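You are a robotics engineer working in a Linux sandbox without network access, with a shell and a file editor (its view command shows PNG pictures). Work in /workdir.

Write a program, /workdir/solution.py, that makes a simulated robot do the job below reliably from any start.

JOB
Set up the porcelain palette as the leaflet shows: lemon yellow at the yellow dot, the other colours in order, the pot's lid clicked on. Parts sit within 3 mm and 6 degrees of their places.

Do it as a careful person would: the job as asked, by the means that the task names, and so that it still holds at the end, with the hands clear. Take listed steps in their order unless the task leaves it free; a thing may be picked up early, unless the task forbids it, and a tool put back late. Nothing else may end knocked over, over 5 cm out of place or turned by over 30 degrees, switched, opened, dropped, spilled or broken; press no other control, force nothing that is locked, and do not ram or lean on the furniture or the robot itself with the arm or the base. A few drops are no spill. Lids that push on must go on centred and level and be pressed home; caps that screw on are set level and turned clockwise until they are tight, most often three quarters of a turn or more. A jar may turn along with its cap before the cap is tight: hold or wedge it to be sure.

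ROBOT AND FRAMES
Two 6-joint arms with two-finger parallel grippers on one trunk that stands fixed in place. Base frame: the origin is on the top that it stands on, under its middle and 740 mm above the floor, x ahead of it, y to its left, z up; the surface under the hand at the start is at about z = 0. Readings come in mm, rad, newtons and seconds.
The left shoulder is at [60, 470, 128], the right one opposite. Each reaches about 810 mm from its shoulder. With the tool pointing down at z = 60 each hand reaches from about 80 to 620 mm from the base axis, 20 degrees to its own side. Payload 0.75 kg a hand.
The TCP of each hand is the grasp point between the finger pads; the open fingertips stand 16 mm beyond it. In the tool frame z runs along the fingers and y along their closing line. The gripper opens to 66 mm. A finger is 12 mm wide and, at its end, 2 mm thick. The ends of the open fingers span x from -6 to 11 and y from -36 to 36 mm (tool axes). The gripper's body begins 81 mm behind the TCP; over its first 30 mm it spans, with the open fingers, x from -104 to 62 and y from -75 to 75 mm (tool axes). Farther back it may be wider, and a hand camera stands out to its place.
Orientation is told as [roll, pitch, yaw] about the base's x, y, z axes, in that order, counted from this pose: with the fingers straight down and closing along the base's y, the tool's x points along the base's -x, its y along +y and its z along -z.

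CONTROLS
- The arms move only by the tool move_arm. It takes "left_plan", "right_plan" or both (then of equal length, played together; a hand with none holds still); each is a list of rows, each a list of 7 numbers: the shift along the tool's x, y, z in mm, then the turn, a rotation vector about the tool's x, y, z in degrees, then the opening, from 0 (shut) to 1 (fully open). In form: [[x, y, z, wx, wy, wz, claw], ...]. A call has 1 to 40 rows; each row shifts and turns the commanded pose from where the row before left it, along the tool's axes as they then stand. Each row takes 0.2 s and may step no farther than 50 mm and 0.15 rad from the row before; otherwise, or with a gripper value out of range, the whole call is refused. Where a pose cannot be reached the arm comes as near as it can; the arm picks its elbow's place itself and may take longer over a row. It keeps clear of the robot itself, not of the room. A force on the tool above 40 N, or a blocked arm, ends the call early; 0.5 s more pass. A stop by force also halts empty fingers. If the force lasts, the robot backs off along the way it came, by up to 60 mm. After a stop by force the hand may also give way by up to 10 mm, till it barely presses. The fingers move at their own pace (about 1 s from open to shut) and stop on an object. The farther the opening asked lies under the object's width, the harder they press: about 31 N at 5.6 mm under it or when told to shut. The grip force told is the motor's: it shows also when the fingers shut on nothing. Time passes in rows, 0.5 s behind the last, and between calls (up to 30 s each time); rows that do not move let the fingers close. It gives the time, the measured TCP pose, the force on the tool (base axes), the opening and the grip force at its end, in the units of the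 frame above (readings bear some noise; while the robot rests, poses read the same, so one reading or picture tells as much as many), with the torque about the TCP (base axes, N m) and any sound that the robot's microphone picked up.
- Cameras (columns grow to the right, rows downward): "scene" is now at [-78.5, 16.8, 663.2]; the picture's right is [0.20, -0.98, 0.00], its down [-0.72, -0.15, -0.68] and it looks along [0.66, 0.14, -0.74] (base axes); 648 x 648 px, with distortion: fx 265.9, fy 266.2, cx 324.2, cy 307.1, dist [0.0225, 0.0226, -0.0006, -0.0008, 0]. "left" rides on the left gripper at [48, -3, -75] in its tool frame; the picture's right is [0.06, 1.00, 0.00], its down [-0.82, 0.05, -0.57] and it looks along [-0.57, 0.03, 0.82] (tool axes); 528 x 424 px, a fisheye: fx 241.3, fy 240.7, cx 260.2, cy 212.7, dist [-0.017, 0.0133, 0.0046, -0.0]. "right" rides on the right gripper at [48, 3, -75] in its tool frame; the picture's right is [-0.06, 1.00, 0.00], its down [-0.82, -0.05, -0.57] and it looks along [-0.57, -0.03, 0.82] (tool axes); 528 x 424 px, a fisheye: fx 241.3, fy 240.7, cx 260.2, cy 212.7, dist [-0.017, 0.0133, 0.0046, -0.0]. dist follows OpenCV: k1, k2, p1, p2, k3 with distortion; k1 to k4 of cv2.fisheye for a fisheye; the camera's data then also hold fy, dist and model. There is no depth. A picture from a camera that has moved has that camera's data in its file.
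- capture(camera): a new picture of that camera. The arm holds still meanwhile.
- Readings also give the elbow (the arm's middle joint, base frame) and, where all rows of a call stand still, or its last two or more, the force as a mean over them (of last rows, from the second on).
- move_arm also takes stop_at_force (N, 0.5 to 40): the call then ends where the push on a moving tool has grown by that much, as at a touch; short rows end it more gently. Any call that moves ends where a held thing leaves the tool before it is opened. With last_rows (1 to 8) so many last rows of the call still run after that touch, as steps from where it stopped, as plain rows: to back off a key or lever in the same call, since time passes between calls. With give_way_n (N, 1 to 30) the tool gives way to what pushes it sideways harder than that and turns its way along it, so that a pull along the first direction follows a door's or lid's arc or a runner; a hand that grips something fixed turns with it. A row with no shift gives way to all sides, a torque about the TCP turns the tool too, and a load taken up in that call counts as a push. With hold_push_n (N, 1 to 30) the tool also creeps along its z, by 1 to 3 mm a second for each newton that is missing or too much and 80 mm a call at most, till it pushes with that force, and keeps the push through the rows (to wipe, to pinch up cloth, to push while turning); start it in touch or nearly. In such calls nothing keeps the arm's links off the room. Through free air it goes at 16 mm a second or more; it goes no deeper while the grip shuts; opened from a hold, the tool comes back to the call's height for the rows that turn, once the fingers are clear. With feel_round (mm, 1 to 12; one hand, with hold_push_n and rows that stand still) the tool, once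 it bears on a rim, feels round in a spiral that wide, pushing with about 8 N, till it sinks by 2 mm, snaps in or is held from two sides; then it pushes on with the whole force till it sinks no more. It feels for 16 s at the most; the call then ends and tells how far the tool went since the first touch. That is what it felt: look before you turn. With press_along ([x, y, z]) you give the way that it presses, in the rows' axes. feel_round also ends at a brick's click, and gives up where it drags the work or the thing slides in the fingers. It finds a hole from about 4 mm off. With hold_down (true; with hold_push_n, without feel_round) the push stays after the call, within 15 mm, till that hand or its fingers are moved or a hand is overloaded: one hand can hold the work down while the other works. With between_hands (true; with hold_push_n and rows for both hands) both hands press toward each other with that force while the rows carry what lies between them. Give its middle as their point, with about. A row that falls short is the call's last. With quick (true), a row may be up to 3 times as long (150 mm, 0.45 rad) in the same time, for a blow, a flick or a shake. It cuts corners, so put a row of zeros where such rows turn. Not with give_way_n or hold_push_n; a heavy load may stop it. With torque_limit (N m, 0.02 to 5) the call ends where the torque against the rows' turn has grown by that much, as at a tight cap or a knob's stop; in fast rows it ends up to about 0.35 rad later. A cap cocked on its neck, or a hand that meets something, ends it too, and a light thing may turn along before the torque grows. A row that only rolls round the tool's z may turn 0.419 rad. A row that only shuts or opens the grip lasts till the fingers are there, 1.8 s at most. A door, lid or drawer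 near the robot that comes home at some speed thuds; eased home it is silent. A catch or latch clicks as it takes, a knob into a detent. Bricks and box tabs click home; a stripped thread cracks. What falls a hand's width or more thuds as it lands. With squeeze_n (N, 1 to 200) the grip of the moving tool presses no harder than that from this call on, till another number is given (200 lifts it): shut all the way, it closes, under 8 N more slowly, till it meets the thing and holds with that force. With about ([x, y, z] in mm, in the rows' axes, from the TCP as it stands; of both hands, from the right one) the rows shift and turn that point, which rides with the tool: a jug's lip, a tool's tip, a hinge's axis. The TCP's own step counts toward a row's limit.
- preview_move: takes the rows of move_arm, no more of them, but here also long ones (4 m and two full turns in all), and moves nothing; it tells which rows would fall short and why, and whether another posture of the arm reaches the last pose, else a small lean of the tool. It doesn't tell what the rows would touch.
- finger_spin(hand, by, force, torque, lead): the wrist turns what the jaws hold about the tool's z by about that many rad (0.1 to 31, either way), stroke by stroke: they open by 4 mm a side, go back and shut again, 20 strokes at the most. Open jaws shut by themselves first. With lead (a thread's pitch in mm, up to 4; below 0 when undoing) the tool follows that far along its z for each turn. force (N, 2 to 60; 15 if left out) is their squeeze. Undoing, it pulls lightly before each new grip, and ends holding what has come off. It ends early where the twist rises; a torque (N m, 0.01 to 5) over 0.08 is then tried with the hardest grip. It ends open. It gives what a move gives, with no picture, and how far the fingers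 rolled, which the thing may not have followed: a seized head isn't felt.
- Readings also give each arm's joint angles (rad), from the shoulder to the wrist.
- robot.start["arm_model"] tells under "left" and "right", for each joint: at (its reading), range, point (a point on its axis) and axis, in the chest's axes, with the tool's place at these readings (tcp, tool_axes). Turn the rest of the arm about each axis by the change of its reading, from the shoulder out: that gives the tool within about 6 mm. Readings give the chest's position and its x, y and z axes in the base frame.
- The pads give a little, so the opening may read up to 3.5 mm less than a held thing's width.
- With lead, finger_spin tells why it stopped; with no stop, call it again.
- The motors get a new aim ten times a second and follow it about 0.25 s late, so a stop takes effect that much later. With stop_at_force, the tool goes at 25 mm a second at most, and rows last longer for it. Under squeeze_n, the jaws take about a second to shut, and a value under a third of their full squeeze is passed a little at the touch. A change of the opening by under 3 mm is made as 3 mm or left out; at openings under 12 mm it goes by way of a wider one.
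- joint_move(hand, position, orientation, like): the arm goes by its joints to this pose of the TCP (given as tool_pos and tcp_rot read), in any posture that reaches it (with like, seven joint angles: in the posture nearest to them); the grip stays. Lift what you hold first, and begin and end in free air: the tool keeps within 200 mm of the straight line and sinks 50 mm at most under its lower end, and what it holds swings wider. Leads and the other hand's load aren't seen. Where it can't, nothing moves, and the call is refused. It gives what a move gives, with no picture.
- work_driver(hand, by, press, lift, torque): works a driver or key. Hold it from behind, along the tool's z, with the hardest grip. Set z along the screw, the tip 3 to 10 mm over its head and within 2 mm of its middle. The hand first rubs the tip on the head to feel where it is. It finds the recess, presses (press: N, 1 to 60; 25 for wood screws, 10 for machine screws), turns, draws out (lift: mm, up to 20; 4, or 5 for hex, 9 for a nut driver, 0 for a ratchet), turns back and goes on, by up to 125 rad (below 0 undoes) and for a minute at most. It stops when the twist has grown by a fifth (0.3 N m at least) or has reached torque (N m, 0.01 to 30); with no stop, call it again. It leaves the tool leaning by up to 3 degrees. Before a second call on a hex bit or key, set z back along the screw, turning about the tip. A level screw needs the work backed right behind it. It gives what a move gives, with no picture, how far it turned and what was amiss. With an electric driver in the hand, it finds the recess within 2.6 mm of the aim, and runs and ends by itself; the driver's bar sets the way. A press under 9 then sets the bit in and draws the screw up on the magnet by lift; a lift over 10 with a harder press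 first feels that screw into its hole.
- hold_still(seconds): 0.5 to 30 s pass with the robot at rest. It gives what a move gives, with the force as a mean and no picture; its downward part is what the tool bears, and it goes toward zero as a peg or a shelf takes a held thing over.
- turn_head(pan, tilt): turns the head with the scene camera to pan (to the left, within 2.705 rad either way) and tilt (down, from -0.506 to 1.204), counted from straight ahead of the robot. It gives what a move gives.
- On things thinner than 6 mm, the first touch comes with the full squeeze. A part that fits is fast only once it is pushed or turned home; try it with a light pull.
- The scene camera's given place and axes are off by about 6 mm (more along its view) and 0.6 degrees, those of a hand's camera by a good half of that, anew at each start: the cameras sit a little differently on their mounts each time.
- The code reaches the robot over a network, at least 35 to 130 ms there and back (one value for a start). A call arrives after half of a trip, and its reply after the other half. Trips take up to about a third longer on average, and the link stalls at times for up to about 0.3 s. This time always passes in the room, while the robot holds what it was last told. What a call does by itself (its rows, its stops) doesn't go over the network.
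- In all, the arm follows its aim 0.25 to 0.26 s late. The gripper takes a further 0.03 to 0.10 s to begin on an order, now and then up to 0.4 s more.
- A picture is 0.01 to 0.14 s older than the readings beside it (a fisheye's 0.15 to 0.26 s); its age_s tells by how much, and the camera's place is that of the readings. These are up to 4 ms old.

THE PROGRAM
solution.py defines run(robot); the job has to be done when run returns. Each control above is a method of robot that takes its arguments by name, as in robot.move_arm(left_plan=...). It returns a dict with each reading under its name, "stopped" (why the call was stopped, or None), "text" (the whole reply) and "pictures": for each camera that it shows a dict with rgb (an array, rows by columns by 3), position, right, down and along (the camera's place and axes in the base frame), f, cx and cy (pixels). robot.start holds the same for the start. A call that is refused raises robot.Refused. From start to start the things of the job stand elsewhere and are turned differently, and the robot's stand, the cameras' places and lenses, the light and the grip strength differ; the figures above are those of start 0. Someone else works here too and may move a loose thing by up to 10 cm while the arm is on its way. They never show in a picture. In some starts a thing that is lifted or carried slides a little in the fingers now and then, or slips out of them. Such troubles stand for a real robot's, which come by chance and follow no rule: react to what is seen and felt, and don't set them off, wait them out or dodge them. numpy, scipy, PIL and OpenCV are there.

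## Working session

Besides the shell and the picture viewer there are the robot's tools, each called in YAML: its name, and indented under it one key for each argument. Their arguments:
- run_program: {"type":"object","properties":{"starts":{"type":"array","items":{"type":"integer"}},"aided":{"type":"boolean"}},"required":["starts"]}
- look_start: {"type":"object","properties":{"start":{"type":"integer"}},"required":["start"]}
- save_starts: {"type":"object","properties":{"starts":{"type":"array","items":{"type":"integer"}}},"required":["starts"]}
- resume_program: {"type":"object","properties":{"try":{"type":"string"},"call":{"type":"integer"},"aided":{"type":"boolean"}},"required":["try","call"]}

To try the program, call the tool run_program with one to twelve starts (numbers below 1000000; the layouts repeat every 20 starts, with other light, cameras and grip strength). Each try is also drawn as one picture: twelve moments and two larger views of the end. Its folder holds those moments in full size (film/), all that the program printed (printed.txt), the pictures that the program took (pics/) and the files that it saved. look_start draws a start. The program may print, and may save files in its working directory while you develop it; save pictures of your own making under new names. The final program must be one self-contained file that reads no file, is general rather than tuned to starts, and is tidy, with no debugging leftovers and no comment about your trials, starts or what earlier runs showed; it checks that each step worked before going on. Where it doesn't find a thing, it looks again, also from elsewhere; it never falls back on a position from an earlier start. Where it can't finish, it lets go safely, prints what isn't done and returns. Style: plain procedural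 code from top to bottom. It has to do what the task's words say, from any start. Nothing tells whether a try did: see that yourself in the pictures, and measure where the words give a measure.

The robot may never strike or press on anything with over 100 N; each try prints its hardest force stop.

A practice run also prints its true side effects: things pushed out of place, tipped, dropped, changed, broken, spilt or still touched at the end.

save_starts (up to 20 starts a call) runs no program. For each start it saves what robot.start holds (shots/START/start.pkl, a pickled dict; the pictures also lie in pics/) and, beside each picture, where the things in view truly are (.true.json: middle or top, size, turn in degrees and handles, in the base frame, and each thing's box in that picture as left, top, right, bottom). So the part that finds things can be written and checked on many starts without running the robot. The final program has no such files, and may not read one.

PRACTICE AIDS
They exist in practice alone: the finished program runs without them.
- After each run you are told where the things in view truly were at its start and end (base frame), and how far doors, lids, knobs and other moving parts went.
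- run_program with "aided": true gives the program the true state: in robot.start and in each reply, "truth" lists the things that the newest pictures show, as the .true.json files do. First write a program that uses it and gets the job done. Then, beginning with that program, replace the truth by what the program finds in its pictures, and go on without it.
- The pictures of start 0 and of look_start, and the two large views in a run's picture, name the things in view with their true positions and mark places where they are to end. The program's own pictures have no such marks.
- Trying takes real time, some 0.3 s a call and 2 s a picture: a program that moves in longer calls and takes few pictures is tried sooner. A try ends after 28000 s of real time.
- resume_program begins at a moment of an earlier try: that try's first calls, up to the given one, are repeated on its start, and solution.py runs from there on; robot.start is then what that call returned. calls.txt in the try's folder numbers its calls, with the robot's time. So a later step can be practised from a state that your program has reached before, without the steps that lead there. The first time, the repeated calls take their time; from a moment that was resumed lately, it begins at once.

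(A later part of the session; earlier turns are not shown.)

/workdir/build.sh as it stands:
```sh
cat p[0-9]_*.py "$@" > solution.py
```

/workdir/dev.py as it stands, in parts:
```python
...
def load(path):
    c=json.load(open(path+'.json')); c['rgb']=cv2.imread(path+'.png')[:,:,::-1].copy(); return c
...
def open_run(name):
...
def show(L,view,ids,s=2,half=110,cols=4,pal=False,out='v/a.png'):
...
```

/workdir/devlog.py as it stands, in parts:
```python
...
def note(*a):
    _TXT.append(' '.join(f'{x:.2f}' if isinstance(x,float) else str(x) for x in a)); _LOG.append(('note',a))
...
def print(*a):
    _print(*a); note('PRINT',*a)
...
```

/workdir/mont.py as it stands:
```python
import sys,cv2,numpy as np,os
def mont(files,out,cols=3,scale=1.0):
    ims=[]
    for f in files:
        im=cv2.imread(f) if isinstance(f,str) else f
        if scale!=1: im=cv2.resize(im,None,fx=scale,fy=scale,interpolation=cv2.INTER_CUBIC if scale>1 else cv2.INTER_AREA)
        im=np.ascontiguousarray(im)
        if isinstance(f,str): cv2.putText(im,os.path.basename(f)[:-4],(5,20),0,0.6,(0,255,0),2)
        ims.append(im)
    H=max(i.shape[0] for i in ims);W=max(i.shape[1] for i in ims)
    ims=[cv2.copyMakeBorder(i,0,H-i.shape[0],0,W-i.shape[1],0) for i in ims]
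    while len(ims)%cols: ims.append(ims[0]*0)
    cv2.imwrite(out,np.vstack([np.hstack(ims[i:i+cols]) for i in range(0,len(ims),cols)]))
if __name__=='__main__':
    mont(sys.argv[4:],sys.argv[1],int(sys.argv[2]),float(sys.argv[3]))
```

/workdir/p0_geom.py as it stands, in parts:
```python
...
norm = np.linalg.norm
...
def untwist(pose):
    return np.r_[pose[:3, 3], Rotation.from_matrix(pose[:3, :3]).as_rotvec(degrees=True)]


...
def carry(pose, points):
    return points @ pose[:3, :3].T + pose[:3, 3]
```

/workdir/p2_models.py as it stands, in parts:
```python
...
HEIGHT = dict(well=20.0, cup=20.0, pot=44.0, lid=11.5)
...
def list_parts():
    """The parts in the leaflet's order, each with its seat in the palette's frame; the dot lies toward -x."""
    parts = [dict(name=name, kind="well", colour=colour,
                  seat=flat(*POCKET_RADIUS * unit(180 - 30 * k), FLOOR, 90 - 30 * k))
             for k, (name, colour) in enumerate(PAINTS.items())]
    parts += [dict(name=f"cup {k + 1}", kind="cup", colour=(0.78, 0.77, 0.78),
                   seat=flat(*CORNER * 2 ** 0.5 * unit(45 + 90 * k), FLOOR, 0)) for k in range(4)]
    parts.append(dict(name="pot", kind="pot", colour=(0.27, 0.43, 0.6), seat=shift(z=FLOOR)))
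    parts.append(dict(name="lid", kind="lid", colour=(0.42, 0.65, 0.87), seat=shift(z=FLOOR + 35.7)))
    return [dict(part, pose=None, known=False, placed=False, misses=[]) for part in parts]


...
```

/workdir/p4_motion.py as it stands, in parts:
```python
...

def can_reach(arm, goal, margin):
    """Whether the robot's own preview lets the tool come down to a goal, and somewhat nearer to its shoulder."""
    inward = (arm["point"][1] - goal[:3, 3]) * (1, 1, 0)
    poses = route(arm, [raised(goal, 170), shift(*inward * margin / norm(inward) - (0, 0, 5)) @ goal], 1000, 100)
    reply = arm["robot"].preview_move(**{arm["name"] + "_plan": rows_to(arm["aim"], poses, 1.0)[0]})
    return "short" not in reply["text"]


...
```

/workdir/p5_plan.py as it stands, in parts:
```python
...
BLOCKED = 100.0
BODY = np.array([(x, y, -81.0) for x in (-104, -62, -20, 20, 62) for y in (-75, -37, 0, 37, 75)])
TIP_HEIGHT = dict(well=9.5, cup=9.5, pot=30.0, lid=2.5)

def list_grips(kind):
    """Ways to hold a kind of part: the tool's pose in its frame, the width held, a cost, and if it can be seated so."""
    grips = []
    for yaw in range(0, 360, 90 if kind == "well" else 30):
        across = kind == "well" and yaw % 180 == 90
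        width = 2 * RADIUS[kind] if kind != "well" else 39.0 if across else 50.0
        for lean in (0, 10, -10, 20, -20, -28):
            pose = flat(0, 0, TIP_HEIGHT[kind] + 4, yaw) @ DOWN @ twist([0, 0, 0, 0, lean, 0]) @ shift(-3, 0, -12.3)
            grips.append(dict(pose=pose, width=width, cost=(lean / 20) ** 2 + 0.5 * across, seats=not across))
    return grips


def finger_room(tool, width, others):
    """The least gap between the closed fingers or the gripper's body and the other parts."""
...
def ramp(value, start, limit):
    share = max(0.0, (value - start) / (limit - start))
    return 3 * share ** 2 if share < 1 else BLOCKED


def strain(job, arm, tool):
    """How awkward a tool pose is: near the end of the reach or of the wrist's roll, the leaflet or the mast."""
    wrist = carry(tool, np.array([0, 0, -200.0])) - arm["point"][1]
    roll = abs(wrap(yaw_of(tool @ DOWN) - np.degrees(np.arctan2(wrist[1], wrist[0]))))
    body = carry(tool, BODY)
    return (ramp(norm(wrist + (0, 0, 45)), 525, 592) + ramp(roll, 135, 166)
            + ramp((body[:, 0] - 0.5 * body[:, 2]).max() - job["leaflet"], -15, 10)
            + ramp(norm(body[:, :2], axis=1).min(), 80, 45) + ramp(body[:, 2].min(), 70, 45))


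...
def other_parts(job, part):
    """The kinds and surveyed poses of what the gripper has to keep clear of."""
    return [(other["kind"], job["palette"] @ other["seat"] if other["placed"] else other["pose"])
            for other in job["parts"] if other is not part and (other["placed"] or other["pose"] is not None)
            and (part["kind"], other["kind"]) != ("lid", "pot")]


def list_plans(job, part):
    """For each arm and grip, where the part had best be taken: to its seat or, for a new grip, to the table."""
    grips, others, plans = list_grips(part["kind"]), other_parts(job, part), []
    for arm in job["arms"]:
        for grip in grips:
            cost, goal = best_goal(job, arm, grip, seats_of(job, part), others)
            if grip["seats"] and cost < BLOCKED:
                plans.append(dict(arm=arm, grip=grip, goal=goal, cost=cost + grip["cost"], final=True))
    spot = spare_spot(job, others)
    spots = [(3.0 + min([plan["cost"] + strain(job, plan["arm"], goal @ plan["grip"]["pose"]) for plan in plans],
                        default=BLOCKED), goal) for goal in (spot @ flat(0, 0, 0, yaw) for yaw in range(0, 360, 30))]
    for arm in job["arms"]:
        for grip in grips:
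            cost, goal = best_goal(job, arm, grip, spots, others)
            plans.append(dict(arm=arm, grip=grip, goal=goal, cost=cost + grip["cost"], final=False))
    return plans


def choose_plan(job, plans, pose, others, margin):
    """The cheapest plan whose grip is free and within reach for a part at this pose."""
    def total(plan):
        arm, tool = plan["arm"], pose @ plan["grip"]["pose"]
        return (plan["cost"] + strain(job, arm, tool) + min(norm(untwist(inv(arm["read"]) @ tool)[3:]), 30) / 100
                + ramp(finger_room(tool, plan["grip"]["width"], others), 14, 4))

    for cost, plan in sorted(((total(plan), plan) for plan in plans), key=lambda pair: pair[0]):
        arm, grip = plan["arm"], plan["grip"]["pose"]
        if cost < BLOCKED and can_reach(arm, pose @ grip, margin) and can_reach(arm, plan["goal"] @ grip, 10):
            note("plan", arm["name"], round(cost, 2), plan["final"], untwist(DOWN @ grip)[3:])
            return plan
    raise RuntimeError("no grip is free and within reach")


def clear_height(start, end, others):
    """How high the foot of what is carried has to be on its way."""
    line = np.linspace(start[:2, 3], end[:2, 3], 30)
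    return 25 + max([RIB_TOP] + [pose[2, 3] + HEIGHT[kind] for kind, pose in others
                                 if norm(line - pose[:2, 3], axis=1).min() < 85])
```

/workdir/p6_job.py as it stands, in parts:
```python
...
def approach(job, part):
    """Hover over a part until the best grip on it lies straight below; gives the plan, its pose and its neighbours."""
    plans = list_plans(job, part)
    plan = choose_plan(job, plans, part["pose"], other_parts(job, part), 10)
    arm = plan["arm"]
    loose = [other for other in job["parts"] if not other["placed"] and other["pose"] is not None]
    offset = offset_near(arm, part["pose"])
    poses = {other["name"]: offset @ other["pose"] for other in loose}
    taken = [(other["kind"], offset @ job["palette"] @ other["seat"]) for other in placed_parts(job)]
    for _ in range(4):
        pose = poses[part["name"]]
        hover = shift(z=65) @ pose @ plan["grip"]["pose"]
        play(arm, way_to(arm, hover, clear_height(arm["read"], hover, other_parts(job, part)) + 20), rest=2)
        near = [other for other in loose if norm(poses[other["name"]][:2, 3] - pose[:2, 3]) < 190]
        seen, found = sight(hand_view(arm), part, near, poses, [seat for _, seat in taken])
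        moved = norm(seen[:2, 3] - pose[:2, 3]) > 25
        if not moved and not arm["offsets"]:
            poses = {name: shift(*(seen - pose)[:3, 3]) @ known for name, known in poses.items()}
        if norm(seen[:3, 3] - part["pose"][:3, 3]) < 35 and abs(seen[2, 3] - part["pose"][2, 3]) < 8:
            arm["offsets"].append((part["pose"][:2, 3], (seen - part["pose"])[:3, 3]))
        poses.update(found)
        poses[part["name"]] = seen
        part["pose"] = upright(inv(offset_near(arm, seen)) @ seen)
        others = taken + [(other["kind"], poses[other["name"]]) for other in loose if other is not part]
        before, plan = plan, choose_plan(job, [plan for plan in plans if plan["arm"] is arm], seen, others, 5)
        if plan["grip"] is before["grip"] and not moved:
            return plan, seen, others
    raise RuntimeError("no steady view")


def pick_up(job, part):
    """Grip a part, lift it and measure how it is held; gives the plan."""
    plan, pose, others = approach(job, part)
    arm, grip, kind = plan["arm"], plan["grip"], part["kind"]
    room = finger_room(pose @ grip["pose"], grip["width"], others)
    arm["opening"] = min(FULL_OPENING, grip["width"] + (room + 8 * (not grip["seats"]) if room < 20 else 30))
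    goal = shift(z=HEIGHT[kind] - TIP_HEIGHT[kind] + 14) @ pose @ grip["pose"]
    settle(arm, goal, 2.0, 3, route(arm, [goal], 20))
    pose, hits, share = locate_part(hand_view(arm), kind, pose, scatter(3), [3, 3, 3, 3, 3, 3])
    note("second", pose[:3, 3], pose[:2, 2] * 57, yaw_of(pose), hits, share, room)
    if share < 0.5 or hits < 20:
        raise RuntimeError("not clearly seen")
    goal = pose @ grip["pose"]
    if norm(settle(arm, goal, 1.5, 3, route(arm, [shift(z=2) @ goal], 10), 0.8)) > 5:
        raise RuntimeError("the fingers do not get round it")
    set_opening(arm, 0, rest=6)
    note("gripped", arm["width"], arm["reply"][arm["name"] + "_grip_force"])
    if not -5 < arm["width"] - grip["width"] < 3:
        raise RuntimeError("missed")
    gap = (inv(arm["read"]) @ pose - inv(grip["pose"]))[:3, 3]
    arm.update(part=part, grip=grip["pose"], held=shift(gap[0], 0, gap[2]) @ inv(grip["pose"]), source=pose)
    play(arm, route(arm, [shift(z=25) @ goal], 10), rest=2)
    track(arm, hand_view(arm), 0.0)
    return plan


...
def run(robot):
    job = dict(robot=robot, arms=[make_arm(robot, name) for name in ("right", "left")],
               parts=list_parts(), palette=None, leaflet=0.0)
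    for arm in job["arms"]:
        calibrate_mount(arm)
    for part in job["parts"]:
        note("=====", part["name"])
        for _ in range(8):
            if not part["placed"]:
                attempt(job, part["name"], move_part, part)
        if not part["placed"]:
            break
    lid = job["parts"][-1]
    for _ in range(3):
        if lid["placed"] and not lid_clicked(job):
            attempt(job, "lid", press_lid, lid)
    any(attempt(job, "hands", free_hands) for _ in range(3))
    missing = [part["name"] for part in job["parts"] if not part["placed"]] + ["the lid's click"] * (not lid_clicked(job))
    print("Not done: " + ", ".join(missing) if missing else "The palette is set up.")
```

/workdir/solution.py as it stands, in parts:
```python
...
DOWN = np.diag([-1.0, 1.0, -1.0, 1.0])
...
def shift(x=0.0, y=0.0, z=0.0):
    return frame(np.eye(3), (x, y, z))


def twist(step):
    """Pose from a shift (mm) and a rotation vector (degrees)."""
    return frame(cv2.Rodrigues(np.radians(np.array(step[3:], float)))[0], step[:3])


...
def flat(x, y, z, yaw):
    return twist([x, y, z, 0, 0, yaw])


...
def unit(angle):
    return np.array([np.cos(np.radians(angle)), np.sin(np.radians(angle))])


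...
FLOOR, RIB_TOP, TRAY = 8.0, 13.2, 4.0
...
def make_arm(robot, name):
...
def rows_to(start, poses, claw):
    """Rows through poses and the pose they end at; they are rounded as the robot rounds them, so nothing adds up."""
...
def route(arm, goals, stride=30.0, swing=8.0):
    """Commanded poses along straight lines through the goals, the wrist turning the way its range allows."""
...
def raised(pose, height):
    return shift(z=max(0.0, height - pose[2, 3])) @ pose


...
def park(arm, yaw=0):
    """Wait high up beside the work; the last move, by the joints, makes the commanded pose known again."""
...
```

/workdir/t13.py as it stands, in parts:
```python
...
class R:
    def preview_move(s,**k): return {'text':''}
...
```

View /workdir/runs/023_start0/film.png

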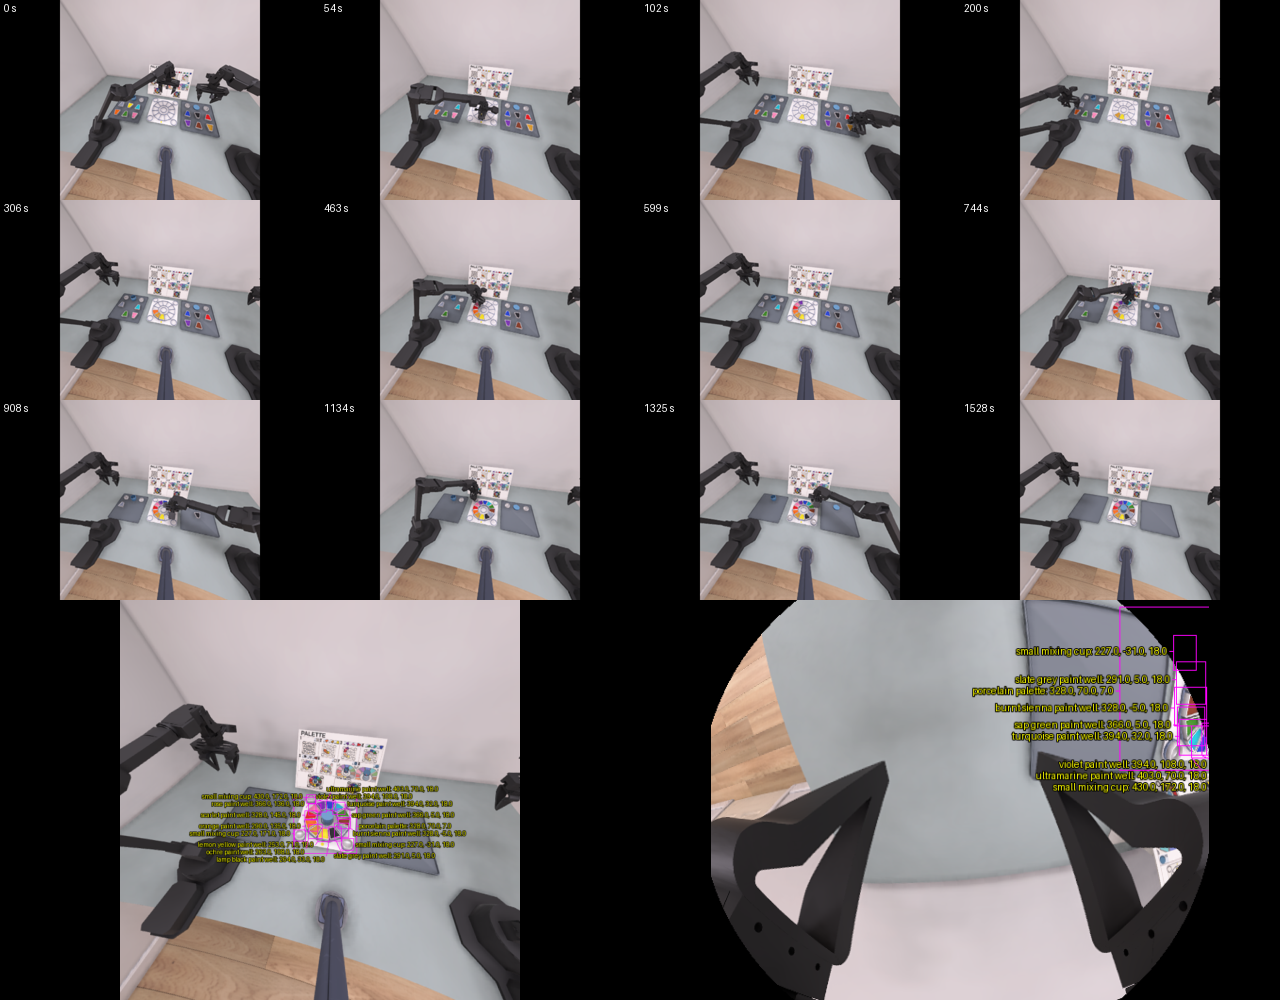

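```bash
cd /workdir && grep -v settle runs/023_start3/notes.txt | cut -c1-220 | head -220
```

```text
#view 0 call 4
mount [ 48.4  -0.9 -77.7] 0.99
#view 1 call 8
mount [ 45.3  -0.8 -75.6] 0.96
===== lemon yellow
#view 2 call 15
survey [333.5  78.4] 4.69 (np.float32(0.86155045), 912, 0.9806451612903225, array([0.5, 0.1, 0.1, 0.1], dtype=float32)) 18 18 0.97
plan left 0.30 True [  -0.   -0. -180.]
#view 3 call 19
found 4.00 {'sap green': 1.11, 'lemon yellow': 1.09, 'slate grey': 0.94, 'orange': 0.59, 'rose': 0.44, 'pot': 0.65, 'cup 2': 0.69}
first [317.  386.5   6. ] [7.  0.5 2. ] [0.5 0.3] -97.63 85 1.00
plan left 0.02 True [  -0.   -0. -180.]
#view 4 call 24
second [317.7 386.7   5.4] [-0.7  3.3] -98.02 79 0.93 25.33
gripped 49.20 32.80
#view 5 call 29
held [-0.3 -0.2  0.4  0.2 -0.4 -0.4] [21, 64, 65] 0.97 49.20
TEXT 30 move_arm stopped in row 4 (left hand): the held thing left the tool; the commanded pose is now the measured one ['stopped in row 4 (left hand): the held thing left the tool; the commanded pose is now the measured
PRINT lemon yellow: stopped in row 4 (left hand): the held thing left the tool; the commanded pose is now the measured one
#view 6 call 35
survey [333.6  78.4] 4.69 (np.float32(0.8627711), 913, 0.9817204301075269, array([0.5, 0.1, 0.1, 0.1], dtype=float32)) 18 18 1.09
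plan left 0.30 True [  -0.   -0. -180.]
#view 7 call 39
found 6.04 {'lemon yellow': 1.2, 'sap green': 1.14, 'slate grey': 0.94, 'orange': 0.45, 'pot': 0.75, 'cup 2': 0.7}
first [310.6 388.8   6.6] [-0.3  0.3  0.5] [1.8 0.4] -97.72 85 1.00
plan left 0.03 True [  -0.   -0. -180.]
#view 8 call 44
second [311.6 389.2   5.7] [0.6 2.9] -98.01 77 0.91 28.97
gripped 49.20 33.10
#view 9 call 48
held [-1.1  0.2 -0.2  1.2 -0.1 -0.2] [13, 64, 64] 0.97 49.20
TEXT 49 move_arm stopped in row 6 (left hand): the held thing left the tool; the commanded pose is now the measured one ['stopped in row 6 (left hand): the held thing left the tool; the commanded pose is now the measured
PRINT lemon yellow: stopped in row 6 (left hand): the held thing left the tool; the commanded pose is now the measured one
#view 10 call 54
survey [333.6  78.4] 4.68 (np.float32(0.8637968), 914, 0.9827956989247312, array([0.5, 0.1, 0.1, 0.1], dtype=float32)) 18 18 0.88
plan left 0.30 True [  -0.   -0. -180.]
#view 11 call 58
found 6.57 {'sap green': 1.07, 'lemon yellow': 0.88, 'slate grey': 0.85, 'turquoise': 0.83, 'rose': 0.79, 'cup 2': 0.9, 'cup 1': 0.65}
first [305.3 360.7   6.2] [-1.3 -0.1 -0.3] [1.5 0.4] -114.78 85 1.00
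plan left 0.07 True [  -0.   -0. -180.]
#view 12 call 62
second [299.7 360.2   8. ] [0.7 0.6] -115.31 7 0.08 21.57
PRINT lemon yellow: not clearly seen
#view 13 call 66
survey [333.5  78.4] 4.69 (np.float32(0.86264086), 913, 0.9817204301075269, array([0.6, 0.1, 0.1, 0.1], dtype=float32)) 18 18 0.80
plan left 0.39 True [  -0.   -0. -180.]
#view 14 call 70
found 6.57 {'lemon yellow': 0.96, 'sap green': 0.95, 'slate grey': 0.89, 'orange': 0.54, 'pot': 0.72}
first [306.9 416.9   6.4] [ 0.2  0.1 -0.2] [ 0.8 -0.4] -112.76 85 1.00
plan left 0.28 True [  -0.   -0. -180.]
#view 15 call 74
second [307.3 417.    5.4] [0.4 2.8] -112.99 80 0.94 11.26
gripped 49.20 32.40
#view 16 call 78
held [-1.1 -0.1  0.1  0.7 -0.8 -0.2] [16, 64, 65] 0.98 49.20
#view 17 call 80
held [ 0.7  1.1  1.  -0.1 -0.1  0.1] [39, 39, 39] 0.60 49.20
palette [-0.2  1.3 -2.5 -0.5  1.6 -1. ] 385 0.90
#view 18 call 82
held [ 0.6  1.1  1.  -0.1 -0.   0.2] [40, 38, 38] 0.62 49.20
palette [ 0.8  0.1  0.3 -0.1 -0.1  0.1] 341 0.89
off [ 1.6 -0.1 -1.   0.3 -0.3  0.2]
#view 19 call 84
held [0.5 1.2 0.7 0.2 0.2 0.1] [48, 46, 46] 0.74 49.20
palette [ 0.6  0.2  0.1  0.  -0.1  0.1] 294 0.87
off [ 0.   0.8 -0.9 -0.  -0.  -0.2]
bear 4 0 [ 0.   1.2 -3.4] [1.77, -2.98, -0.5]
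height 0.83
bear 7 0.00 [-0.1  0.   0.4] [2.95, -6.79, 6.25]
height 0.43
#view 20 call 87
held [ 0.2  1.3  0.2  0.1 -0.1  0.2] [36, 48, 48] 0.55 49.20
palette [ 0.1  0.1  0.1 -0.  -0.  -0.1] 289 0.90
seated? [ 0.9  0.2  0.4  0.1  0.1 -0.2]
#view 21 call 91
palette [-1.  -0.4  0.1  0.   0.1 -0. ] 382 0.92
RESULT lemon yellow [ 1.3  0.5  0.5  0.1 -1.7  0.4] 63 0.74
===== ochre
#view 22 call 95
survey [333.6  78.5] 4.67 (np.float32(0.8618164), 889, 0.9705240174672489, array([0.6, 0.1, 0.1, 0.1], dtype=float32)) 17 17 1.13
plan right 4.34 False [0. 0. 0.]
#view 23 call 99
found 4.00 {'scarlet': 1.05, 'ochre': 0.96}
first [ 241.6 -300.8    5.8] [7.6 9.2 1.8] [ 0.2 -2.4] -90.94 85 1.00
plan right 4.07 False [0. 0. 0.]
#view 24 call 104
second [ 241.6 -301.1    5.3] [-1.1 -2.9] -90.74 82 0.96 30.00
gripped 49.20 33.60
#view 25 call 110
held [ 0.3 -0.1  0.2  0.5 -0.3  0.1] [50, 66, 66] 1.00 49.20
plan left 1.10 True [ 0. 10.  0.]
#view 26 call 125
found 5.00 {'ochre': 1.07}
first [159.8   6.9   3.9] [ 2.2 -1.6 -1.1] [1.4 0.5] -0.99 80 0.94
plan left 1.02 True [ 0. 10.  0.]
#view 27 call 129
second [160.8   8.1   3.4] [ 3.7 -0.3] -0.41 72 0.85 30.00
gripped 49.20 32.50
#view 28 call 133
held [ 0.3 -0.4 -0.1  0.1 -0.4  0.1] [50, 57, 62] 0.86 49.20
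#view 29 call 135
held [ 0.2  0.2 -0.2  0.4 -0.6  0. ] [42, 45, 47] 0.63 49.20
palette [ 0.5 -3.3  0.5 -0.8  1.  -0.9] 368 0.96
#view 30 call 137
held [ 0.2  0.3 -0.1  0.2 -0.6  0.1] [46, 49, 53] 0.69 49.20
palette [ 0.4  0.6  0.1 -0.1 -0.   0. ] 261 0.93
off [ 0.   1.1 -0.2  0.4 -0.3  0.2]
#view 31 call 139
held [-0.1  0.5  0.3 -0.2  0.2 -0.2] [53, 54, 57] 0.79 49.20
palette [ 0.7  0.6 -0.   0.1 -0.   0.1] 226 0.92
off [-0.3  0.2 -0.3  0.   0.  -0.1]
bear 4 0 [-0.2  0.1 -3.4] [2.99, -4.55, -1.94]
height 0.78
bear 7 0.00 [0.1 0.  0.5] [3.26, -3.79, 7.78]
height 0.48
#view 32 call 142
held [ 0.2  0.4 -0.5 -0.3 -0.2 -0.1] [50, 58, 60] 0.75 49.20
palette [ 0.2 -0.2 -0.   0.1 -0.  -0. ] 196 0.89
seated? [0.1 0.4 0.5 0.1 0.1 0.4]
#view 33 call 146
palette [-0.8 -0.5  0.3 -0.1  0.  -0. ] 308 0.90
RESULT ochre [-0.6  0.4  0.4  0.3  0.8 -0.4] 77 0.91
===== orange
#view 34 call 150
survey [333.6  78.5] 4.68 (np.float32(0.86145437), 870, 0.9581497797356828, array([0.6, 0.1, 0.1, 0.1], dtype=float32)) 16 16 1.16
plan left 4.64 False [  0.   0. -90.]
#view 35 call 170
found 6.38 {'slate grey': 1.02, 'sap green': 0.93, 'orange': 0.88}
first [233.5 470.2   4.6] [ 0.6 -0.8 -1.7] [-2.2  1.6] -88.25 85 1.00
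plan left 1.31 True [ -15.7   -0.  -179.3]
#view 36 call 175
found 4.65 {'orange': 1.12, 'slate grey': 0.89}
first [231.3 470.3   5.2] [-2.2  0.1  0.6] [0.3 1. ] -87.78 83 0.98
plan left 1.04 True [ -15.7   -0.  -179.3]
#view 37 call 180
second [232.  471.1   4.6] [-0.5  1.7] -88.13 81 0.95 30.00
TEXT 181 move_arm None ["left hand out of reach, approached as far as the arm can: row 4 (row 4: the arm would meet the robot's body; short by 7.0 mm and 0.017 rad)"]
PRINT orange: out of reach
#view 38 call 185
survey [333.7  78.5] 4.68 (np.float32(0.8610936), 872, 0.960352422907489, array([0.6, 0.1, 0.1, 0.1], dtype=float32)) 16 16 1.14
plan left 4.63 False [  0.   0. -90.]
#view 39 call 205
found 5.21 {'orange': 0.99, 'slate grey': 0.94, 'sap green': 0.92}
first [233.7 470.    4.3] [ 2.4 -0.2 -0.9] [-2.3  1.3] -87.83 83 0.98
plan left 2.18 True [ -31.3   -0.  -177.3]
#view 40 call 213
found 4.34 {'orange': 1.07, 'slate grey': 0.84}
first [229.4 470.4   4.5] [-4.2  0.4  0.2] [0.2 1.5] -88.15 83 0.98
plan left 4.88 False [  0.   0. -90.]
#view 41 call 235
found 4.53 {'slate grey': 1.08, 'orange': 1.0, 'sap green': 0.87}
first [234.  470.    4.8] [ 4.6 -0.5  0.3] [-2.2  1.1] -87.97 84 0.99
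plan left 2.18 True [ -31.3   -0.  -177.3]
#view 42 call 243
found 4.82 {'orange': 1.02, 'slate grey': 0.73}
first [229.2 470.4   4.5] [-4.8  0.5 -0.3] [0.5 1.6] -87.99 84 0.99
plan left 4.88 False [  0.   0. -90.]
PRINT orange: no steady view
#view 43 call 267
survey [333.7  78.5] 4.67 (np.float32(0.8601279), 872, 0.960352422907489, array([0.6, 0.1, 0.1, 0.1], dtype=float32)) 16 16 1.15
plan left 4.64 False [  0.   0. -90.]
#view 44 call 287
found 4.49 {'slate grey': 1.08, 'orange': 1.01, 'sap green': 0.92}
first [233.  470.    5.2] [ 3.8 -0.5  0.7] [-0.9  1.1] -87.83 83 0.98
plan left 1.31 True [ 0. 10.  0.]
#view 45 call 291
found 5.18 {'sap green': 1.11, 'orange': 0.92, 'slate grey': 0.57}
first [230.5 471.    5.8] [-2.6  1.   0.6] [0.5 0.8] -87.83 85 1.00
plan left 1.98 True [ 0. 20.  0.]
#view 46 call 299
found 5.77 {'sap green': 1.11, 'orange': 0.92}
first [228.6 471.2   4.2] [-1.8  0.2 -1.5] [0.6 1. ] -87.48 85 1.00
plan left 4.88 False [  0.   0. -90.]
#view 47 call 321
found 4.23 {'slate grey': 1.06, 'orange': 1.01, 'sap green': 0.9}
first [234.  470.    4.8] [ 5.4 -1.1  0.6] [-2.4  1.1] -88.00 83 0.98
plan left 2.18 True [ -31.3   -0.  -177.3]
PRINT orange: no steady view
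#view 48 call 331
survey [333.7  78.5] 4.67 (np.float32(0.8607477), 871, 0.9592511013215859, array([0.6, 0.1, 0.1, 0.1], dtype=float32)) 16 16 1.15
plan left 4.64 False [  0.   0. -90.]
#view 49 call 351
found 4.80 {'orange': 1.05, 'slate grey': 1.05, 'sap green': 0.94}
first [233.2 470.3   4.5] [-0.8  0.2 -0.3] [-1.6  1.4] -88.03 83 0.98
plan left 2.18 True [ -31.3   -0.  -177.3]
#view 50 call 360
found 4.52 {'orange': 1.05, 'slate grey': 0.78}
first [229.2 470.1   4.8] [-4.  -0.2  0.3] [0.1 2.1] -88.14 84 0.99
plan left 4.88 False [  0.   0. -90.]
#view 51 call 382
found 4.84 {'orange': 1.05, 'slate grey': 1.0, 'sap green': 0.94}
first [234.2 470.2   4.7] [ 5.   0.  -0.1] [-2.4  1. ] -88.02 85 1.00
plan left 2.18 True [ -31.3   -0.  -177.3]
#view 52 call 390
found 4.71 {'orange': 0.99, 'slate grey': 0.77}
first [229.3 470.2   4.2] [-4.9  0.  -0.5] [0.2 1.7] -88.29 85 1.00
plan left 4.88 False [  0.   0. -90.]
PRINT orange: no steady view
#view 53 call 414
survey [333.7  78.5] 4.67 (np.float32(0.8608435), 873, 0.961453744493392, array([0.6, 0.1, 0.1, 0.1], dtype=float32)) 16 16 1.14
plan left 4.64 False [  0.   0. -90.]
#view 54 call 434
found 4.24 {'slate grey': 1.06, 'orange': 1.04, 'sap green': 0.97}
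first [233.1 470.1   5.2] [ 3.8 -0.1  1. ] [-0.9  1.7] -87.87 81 0.95
plan left 1.31 True [ 0. 10.  0.]
#view 55 call 438
found 5.20 {'sap green': 1.12, 'orange': 0.91, 'slate grey': 0.59}
first [230.7 470.7   5.5] [-2.4  0.6  0.3] [0.6 1.4] -87.72 85 1.00
plan left 1.98 True [ 0. 20.  0.]
#view 56 call 446
found 5.53 {'sap green': 1.17, 'orange': 0.88}
first [228.6 471.1   4.5] [-2.1  0.4 -1.1] [0.5 1.6] -87.52 85 1.00
plan left 4.88 False [  0.   0. -90.]
#view 57 call 468
found 4.46 {'slate grey': 1.06, 'orange': 1.02, 'sap green': 0.89}
first [233.8 469.8   5. ] [ 5.2 -1.3  0.5] [-1.5  1.5] -87.99 82 0.96
plan left 1.31 True [ 0. 10.  0.]
PRINT orange: no steady view
#view 58 call 474
survey [333.6  78.5] 4.68 (np.float32(0.8604643), 875, 0.9636563876651982, array([0.6, 0.1, 0.1, 0.1], dtype=float32)) 16 16 1.15
```

```bash
cd /workdir && python - <<'E'
from dev import *
L,view=open_run('023_start3')
show(L,view,[4,5,7,8,9,11,12,16,17,21,37,41],s=2,half=0,cols=4) if 0 else None
ims=[cv2.resize(np.clip(view(i)['rgb'],0,255).astype(np.uint8)[:,:,::-1],None,fx=.75,fy=.75) for i in [4,5,7,8,9,11,12,16,17,21,37,41]]
mont(ims,'v/a.png',4)
E
sed -n 26,33p runs/023_start3/calls.txt | cut -c1-300; grep -v settle runs/023_start0/notes.txt | grep -E "RESULT|TEXT|SLID|plan|=====" | cut -c1-150
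```

```text
26 36.8 s move_arm
27 39.0 s move_arm
28 40.7 s move_arm
29 40.8 s capture
30 42.9 s move_arm
31 44.1 s move_arm
32 46.2 s move_arm
33 48.8 s move_arm
===== lemon yellow
plan left 0.30 True [  -0.   -0. -180.]
plan left 0.04 True [  -0.   -0. -180.]
held [-0.2  0.3 -0.7 -0.1 -1.3 -0. ] [26, 52, 54] 0.79 49.30 SLID [-0.2  0.3 -0.7 -0.1 -1.3 -0. ]
RESULT lemon yellow [ 0.9  0.5 -0.7  0.7 -1.  -0.1] 64 0.75
===== ochre
plan right 4.32 False [0. 0. 0.]
plan right 4.10 False [0. 0. 0.]
plan left 1.10 True [ 0. 10.  0.]
plan left 1.03 True [ 0. 10.  0.]
RESULT ochre [-0.5  0.9  0.4  0.2  2.4  0. ] 75 0.88
===== orange
plan left 5.18 False [  0.   0. -90.]
plan left 5.15 False [  0.   0. -90.]
plan left 1.89 True [ 0. 10.  0.]
plan left 1.92 True [ 0. 10.  0.]
RESULT orange [-1.3  0.3  0.6 -0.3  1.9 -0.2] 80 0.94
===== scarlet
plan right 4.31 False [0. 0. 0.]
plan right 4.06 False [0. 0. 0.]
plan left 1.10 True [ 0. 10.  0.]
plan left 1.03 True [ 0. 10.  0.]
RESULT scarlet [-0.8  0.1 -0.3 -0.1  0.1 -0.2] 78 0.92
===== rose
plan left 2.14 True [0. 0. 0.]
plan left 1.89 True [0. 0. 0.]
RESULT rose [-0.4  0.5 -0.8  0.4  0.9  0.1] 75 0.88
===== violet
plan right 5.69 False [0. 0. 0.]
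plan right 5.30 False [0. 0. 0.]
plan left 2.14 True [0. 0. 0.]
plan left 2.15 True [0. 0. 0.]
held [ 0.   0.2 -0.3  0.   0.9 -0.2] [31, 55, 55] 0.81 49.30 SLID [ 0.   0.2 -0.3  0.   0.9 -0.2]
RESULT violet [ 0.3  0.4 -0.8  0.1  0.8 -0.5] 79 0.93
===== ultramarine
plan right 5.51 False [  -0.   -0. -180.]
plan right 5.01 False [  -0.   -0. -180.]
plan left 1.85 True [  -0.   -0. -180.]
plan left 1.86 True [  -0.   -0. -180.]
RESULT ultramarine [ 0.5 -0.1 -0.6  0.2 -0.7  0.5] 80 0.94
===== turquoise
plan left 3.38 True [  -0.   -0. -180.]
plan left 3.13 True [  -0.   -0. -180.]
RESULT turquoise [ 0.4  0.4 -0.1  0.4  0.   0.2] 79 0.93
===== sap green
plan left 5.57 True [  15.7    0.  -179.3]
plan left 4.75 True [  0. -10.   0.]
plan left 4.48 True [  0. -10.   0.]
held [ 0.2  0.2 -0.7 -0.3  1.4 -0. ] [27, 43, 43] 0.65 49.30 SLID [ 0.2  0.2 -0.7 -0.3  1.4 -0. ]
RESULT sap green [-0.3 -0.2 -0.6  0.6  1.5 -0.3] 65 0.76
===== burnt sienna
plan right 1.41 True [ 0. 10.  0.]
plan right 1.15 True [ 0. 10.  0.]
RESULT burnt sienna [-0.8  0.7  0.8  0.   2.1 -0. ] 77 0.91
===== slate grey
plan left 1.31 True [ -15.7   -0.  -179.3]
plan left 1.05 True [ -15.7   -0.  -179.3]
RESULT slate grey [ 0.9  0.6  1.4  0.3 -1.2  0. ] 71 0.84
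===== lamp black
plan right 2.58 True [  15.7    0.  -179.3]
plan right 2.31 True [  15.7    0.  -179.3]
RESULT lamp black [ 0.3 -0.5  0.3  0.1 -1.3 -0. ] 81 0.95
===== cup 1
plan left 0.11 True [0. 0. 0.]
plan left 0.02 True [0. 0. 0.]
RESULT cup 1 [ 0.4 -0.3 -1.  -1.2  0.  -0. ] 61 0.85
===== cup 2
plan left 0.11 True [0. 0. 0.]
plan left 0.01 True [0. 0. 0.]
RESULT cup 2 [-0.6 -0.3 -0.3 -0.2  0.7 -0. ] 49 0.69
===== cup 3
plan right 0.30 True [  0.   0. -90.]
plan right 0.01 True [  0.   0. -90.]
RESULT cup 3 [ 0.1  0.4 -1.5 -0.6  0.2 -0. ] 54 0.74
===== cup 4
plan right 1.59 True [  26.1    7.  -148. ]
plan right 1.56 True [  13.1    3.5 -149.5]
plan right 1.49 True [  13.1    3.5 -149.5]
held [-0.1 -0.2  2.1  0.7  1.4 -0. ] [19, 35, 35] 0.83 42.80 SLID [-0.1 -0.2  2.1  0.7  1.4 -0. ]
held [ 0.1 -0.1 -1.1 -1.3 -0.9  0. ] [20, 37, 39] 0.82 42.50 SLID [ 0.1 -0.1 -1.1 -1.3 -0.9  0. ]
RESULT cup 4 [-0.4  0.4 -1.5 -0.3 -1.   0. ] 55 0.95
===== pot
plan left 0.01 True [0. 0. 0.]
plan left 0.00 True [0. 0. 0.]
RESULT pot [ 1.4  0.5 -2.8 -0.2 -1.4 -0. ] 64 0.83
===== lid
plan right 1.92 True [  0. -20.   0.]
plan right 1.74 True [  0. -20.   0.]
held [-0.4  0.   1.  -0.1 -2.2  0. ] [9, 23, 23] 0.57 54.70 SLID [-0.4  0.   1.  -0.1 -2.2  0. ]
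RESULT lid [-0.1 -1.  -0.1  1.  -0.5 -0. ] 39 0.75
RESULT lid [ 0.1 -1.3 -0.9 -0.2  0.6 -0. ] 50 0.96
TEXT 828 move_arm None ['heard: snap']
RESULT lid [ 0.2 -0.8 -1.9  0.2  0.4 -0. ] 50 0.96
```

View /workdir/v/a.png

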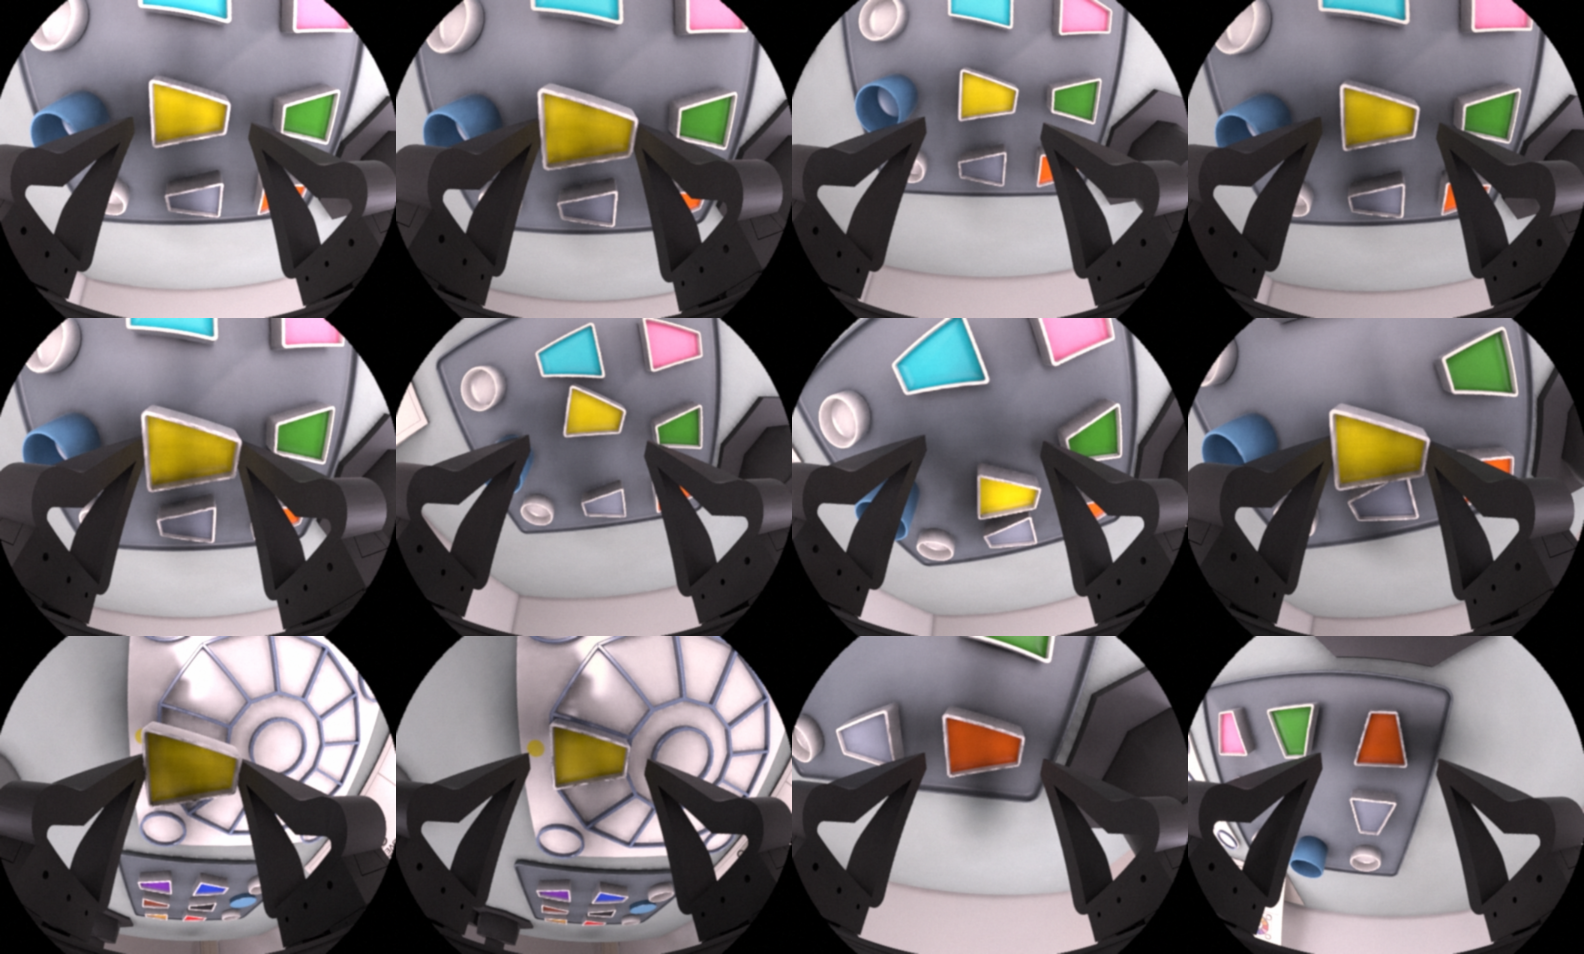

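```bash
cd /workdir && cat > exp.py <<'E'

def run(robot):
    import pickle
    arm=make_arm(robot,'left'); park(arm); out=[]
    for bearing in (0,-40):
      for yaw in (0,45,90,135,160,-45,-90,-135,-160):
        row=[]
        for lean in (-28,-20,-10,0,10,20):
            if bearing and lean not in (0,): continue
            def tool(r):
                p=np.array([60,470])+r*unit(bearing)
                return flat(*p,TRAY+13.5,yaw+bearing) @ DOWN @ twist([0, 0, 0, 0, lean, 0]) @ shift(-3, 0, -12.3)
            lo,hi=80,272
            for _ in range(6):
                m=(lo+hi)/2; g=tool(m)
                poses = route(arm, [raised(g, 170), g], 1000, 100)
                t=robot.preview_move(left_plan=rows_to(arm["aim"], poses, 1.0)[0])['text']
                if 'short' in t: lo=m; why=t
                else: hi=m
            row.append(hi); out.append((bearing,yaw,lean,hi,tool(hi),why))
        print(bearing,yaw,row)
    pickle.dump(out,open('inner.pkl','wb'))
    print(set(w[5].split('(')[-1][:40] for w in out))
E
cat p[0-9]_*.py exp.py devlog.py > solution.py
```

```text
(no output)
```

run_program:
  starts: [3]

```text
start 3: the program ran to its end; ended at 55 s after 380 calls; force stops 0; side effects: none; picture: runs/024_start3/film.png
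truly, at the start (base frame, mm): porcelain palette middle [342.0, 82.0, 7.0], turned -85.0 degrees; lemon yellow paint well middle [318.0, 390.0, 14.0], turned -97.0 degrees; ochre paint well middle [242.0, -307.0, 14.0], turned -90.0 degrees; orange paint well middle [233.0, 475.0, 14.0], turned -87.0 degrees; scarlet paint well middle [330.0, -307.0, 14.0], turned 85.0 degrees; rose paint well middle [228.0, 311.0, 14.0], turned -92.0 degrees; violet paint well middle [242.0, -143.0, 14.0], turned -85.0 degrees; ultramarine paint well middle [330.0, -143.0, 14.0], turned 85.0 degrees; turquoise paint well middle [316.0, 308.0, 14.0], turned 88.0 degrees; sap green paint well middle [230.0, 393.0, 14.0], turned 93.0 degrees; burnt sienna paint well middle [242.0, -225.0, 14.0], turned 85.0 degrees; slate grey paint well middle [321.0, 472.0, 14.0], turned 88.0 degrees; lamp black paint well middle [330.0, -225.0, 14.0], turned -85.0 degrees; small mixing cup middle [409.0, 470.0, 14.0], turned -92.0 degrees; small mixing cup middle [404.0, 306.0, 14.0], turned -92.0 degrees; small mixing cup middle [418.0, -143.0, 14.0], turned -90.0 degrees
truly, at the end (base frame, mm): porcelain palette middle [342.0, 82.0, 7.0], turned -85.0 degrees; lemon yellow paint well middle [318.0, 390.0, 14.0], turned -97.0 degrees; ochre paint well middle [242.0, -307.0, 14.0], turned -90.0 degrees; orange paint well middle [233.0, 475.0, 14.0], turned -87.0 degrees; scarlet paint well middle [330.0, -307.0, 14.0], turned 85.0 degrees; rose paint well middle [228.0, 311.0, 14.0], turned -92.0 degrees; violet paint well middle [242.0, -143.0, 14.0], turned -85.0 degrees; ultramarine paint well middle [330.0, -143.0, 14.0], turned 85.0 degrees; turquoise paint well middle [316.0, 308.0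, 14.0], turned 88.0 degrees; sap green paint well middle [230.0, 393.0, 14.0], turned 93.0 degrees; burnt sienna paint well middle [242.0, -225.0, 14.0], turned 85.0 degrees; slate grey paint well middle [321.0, 472.0, 14.0], turned 88.0 degrees; lamp black paint well middle [330.0, -225.0, 14.0], turned -85.0 degrees; small mixing cup middle [409.0, 470.0, 14.0], turned -92.0 degrees; small mixing cup middle [404.0, 306.0, 14.0], turned -92.0 degrees; small mixing cup middle [418.0, -143.0, 14.0], turned -90.0 degrees
0 0 [209.0, 194.0, 149.0, 137.0, 125.0, 119.0]
0 45 [188.0, 185.0, 179.0, 173.0, 164.0, 155.0]
0 90 [170.0, 170.0, 170.0, 170.0, 170.0, 170.0]
0 135 [146.0, 158.0, 167.0, 176.0, 182.0, 194.0]
0 160 [131.0, 134.0, 146.0, 158.0, 179.0, 245.0]
0 -45 [185.0, 182.0, 176.0, 170.0, 161.0, 155.0]
0 -90 [173.0, 170.0, 170.0, 170.0, 170.0, 170.0]
0 -135 [149.0, 161.0, 167.0, 176.0, 185.0, 188.0]
0 -160 [131.0, 134.0, 146.0, 158.0, 185.0, 224.0]
-40 0 [134.0]
-40 45 [176.0]
-40 90 [179.0]
-40 135 [179.0]
-40 160 [158.0]
-40 -45 [170.0]
-40 -90 [179.0]
-40 -135 [179.0]
-40 -160 [158.0]
{"row 3: the arm would meet the robot's bo", "row 2: the arm would meet the robot's bo", "row 4: the arm would meet the robot's bo"}
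```

```bash
cd /workdir && cat > ed.py <<'E'
def sub(f,a,b,n=1):
    s=open(f).read(); assert s.count(a)>=1,(f,a); open(f,'w').write(s.replace(a,b) if n==0 else s.replace(a,b,n))
E
python - <<'E'
from ed import sub
sub('p5_plan.py','TIP_HEIGHT =','FLANKS = np.array([(x, y, -81.0) for x in (-35, 35) for y in (-75, 75)] + [(-20, 0, -200), (20, 0, -200)])\nTIP_HEIGHT =')
sub('p5_plan.py','''"""How awkward a tool pose is: near the end of the reach or of the wrist's roll, the leaflet or the mast."""''','''"""How awkward a tool pose is: near the end of the reach or the roll, the arm's foot, the leaflet or the mast."""''')
sub('p5_plan.py','''    body = carry(tool, BODY)
    return (ramp(norm(wrist + (0, 0, 45)), 525, 592) + ramp(roll, 135, 166)
''','''    body, outward = carry(tool, BODY), (tool[:3, 3] - arm["point"][1])[:2]
    inmost = ((carry(tool, FLANKS) - arm["point"][1])[:, :2] @ outward).min() / norm(outward)
    return (ramp(norm(wrist + (0, 0, 45)), 525, 592) + ramp(roll, 135, 166) + ramp(inmost, 132, 108)
''')
s=open('p5_plan.py').read()
i=s.index('def choose_plan'); j=s.index('def clear_height')
s=s[:i]+'''def choose_plan(job, plans, pose, others):
    """The cheapest plan whose grip is free and within reach for a part at this pose."""
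    def total(plan):
        tool = pose @ plan["grip"]["pose"]
        return plan["cost"] + strain(job, plan["arm"], tool) + ramp(finger_room(tool, plan["grip"]["width"], others), 14, 4)

    for cost, plan in sorted(((total(plan), plan) for plan in plans), key=lambda pair: pair[0]):
        arm, grip = plan["arm"], plan["grip"]["pose"]
        if cost < BLOCKED / 2 and can_reach(arm, pose @ grip) and can_reach(arm, plan["goal"] @ grip):
            note("plan", arm["name"], round(cost, 2), plan["final"], untwist(DOWN @ grip)[3:])
            return plan
    raise RuntimeError("no grip is free and within reach")


'''+s[j:]
open('p5_plan.py','w').write(s)
sub('p5_plan.py','''grips.append(dict(pose=pose, width=width,''','''grips.append(dict(name=(yaw, lean), pose=pose, width=width,''')
sub('p5_plan.py','''            plans.append(dict(arm=arm, grip=grip, goal=goal, cost=cost + grip["cost"], final=False))
    return plans''','''            plans.append(dict(arm=arm, grip=grip, goal=goal, cost=cost + grip["cost"], final=False))
    for plan in plans:
        plan["cost"] += 2 * part["failed"].count((plan["arm"]["name"], plan["grip"]["name"]))
    return plans''')
sub('p2_models.py','misses=[])','misses=[], failed=[])')
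sub('p4_motion.py','def can_reach(arm, goal, margin):','def can_reach(arm, goal):')
sub('p4_motion.py','inward * margin / norm(inward)','inward * 8 / norm(inward)')
sub('p6_job.py','other_parts(job, part), 10)','other_parts(job, part))')
sub('p6_job.py','''    for _ in range(4):
        pose = poses[part["name"]]
''','''    for loyalty in (1, 4, 8, 8):
        pose, plan["cost"] = poses[part["name"]], plan["cost"] - loyalty
''')
sub('p6_job.py','seen, others, 5)','seen, others)')
sub('p6_job.py','''    goal = shift(z=HEIGHT[kind] - TIP_HEIGHT[kind] + 14) @ pose @ grip["pose"]
''','''    goal = shift(z=HEIGHT[kind] - TIP_HEIGHT[kind] + 14) @ pose @ grip["pose"]
    part["failed"].append((arm["name"], grip["name"]))
''')
sub('p6_job.py','''        raise RuntimeError("missed")
''','''        raise RuntimeError("missed")
    part["failed"].pop()
''')
sub('p6_job.py','''        for _ in range(8):
            if not part["placed"]:''','''        for _ in range(12):
            if not part["placed"]:''')
E
cat > t21.py <<'E'
from dev import *
D=pickle.load(open('inner.pkl','rb'))
for b,yaw,lean,r,tool,why in D:
    o=tool[:2,3]-(60,470); print(b,yaw,lean,r,round(((carry(tool,FLANKS)[:,:2]-(60,470))@o).min()/norm(o)),end=' | ')
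E
python t21.py; sh build.sh devlog.py; python - <<'E'
import re
T=[l.split() for l in open('/workdir/runs/023_start0/calls.txt')]
import collections
d=collections.defaultdict(float);c=collections.Counter();p=0
for t in T:
    try: x=float(t[1])
    except: continue
    d[t[3]]+=x-p;c[t[3]]+=1;p=x
print(dict(d),c)
E
```

```text
{'move_arm': 1413.6000000000001, 'joint_move': 26.6999999999998, 'capture': 20.200000000000053, 'preview_move': 67.20000000000023} Counter({'move_arm': 463, 'capture': 191, 'preview_move': 152, 'joint_move': 28})Traceback (most recent call last):
  File "/workdir/t21.py", line 2, in <module>
    D=pickle.load(open('inner.pkl','rb'))
                  ~~~~^^^^^^^^^^^^^^^^^^
FileNotFoundError: [Errno 2] No such file or directory: 'inner.pkl'
```

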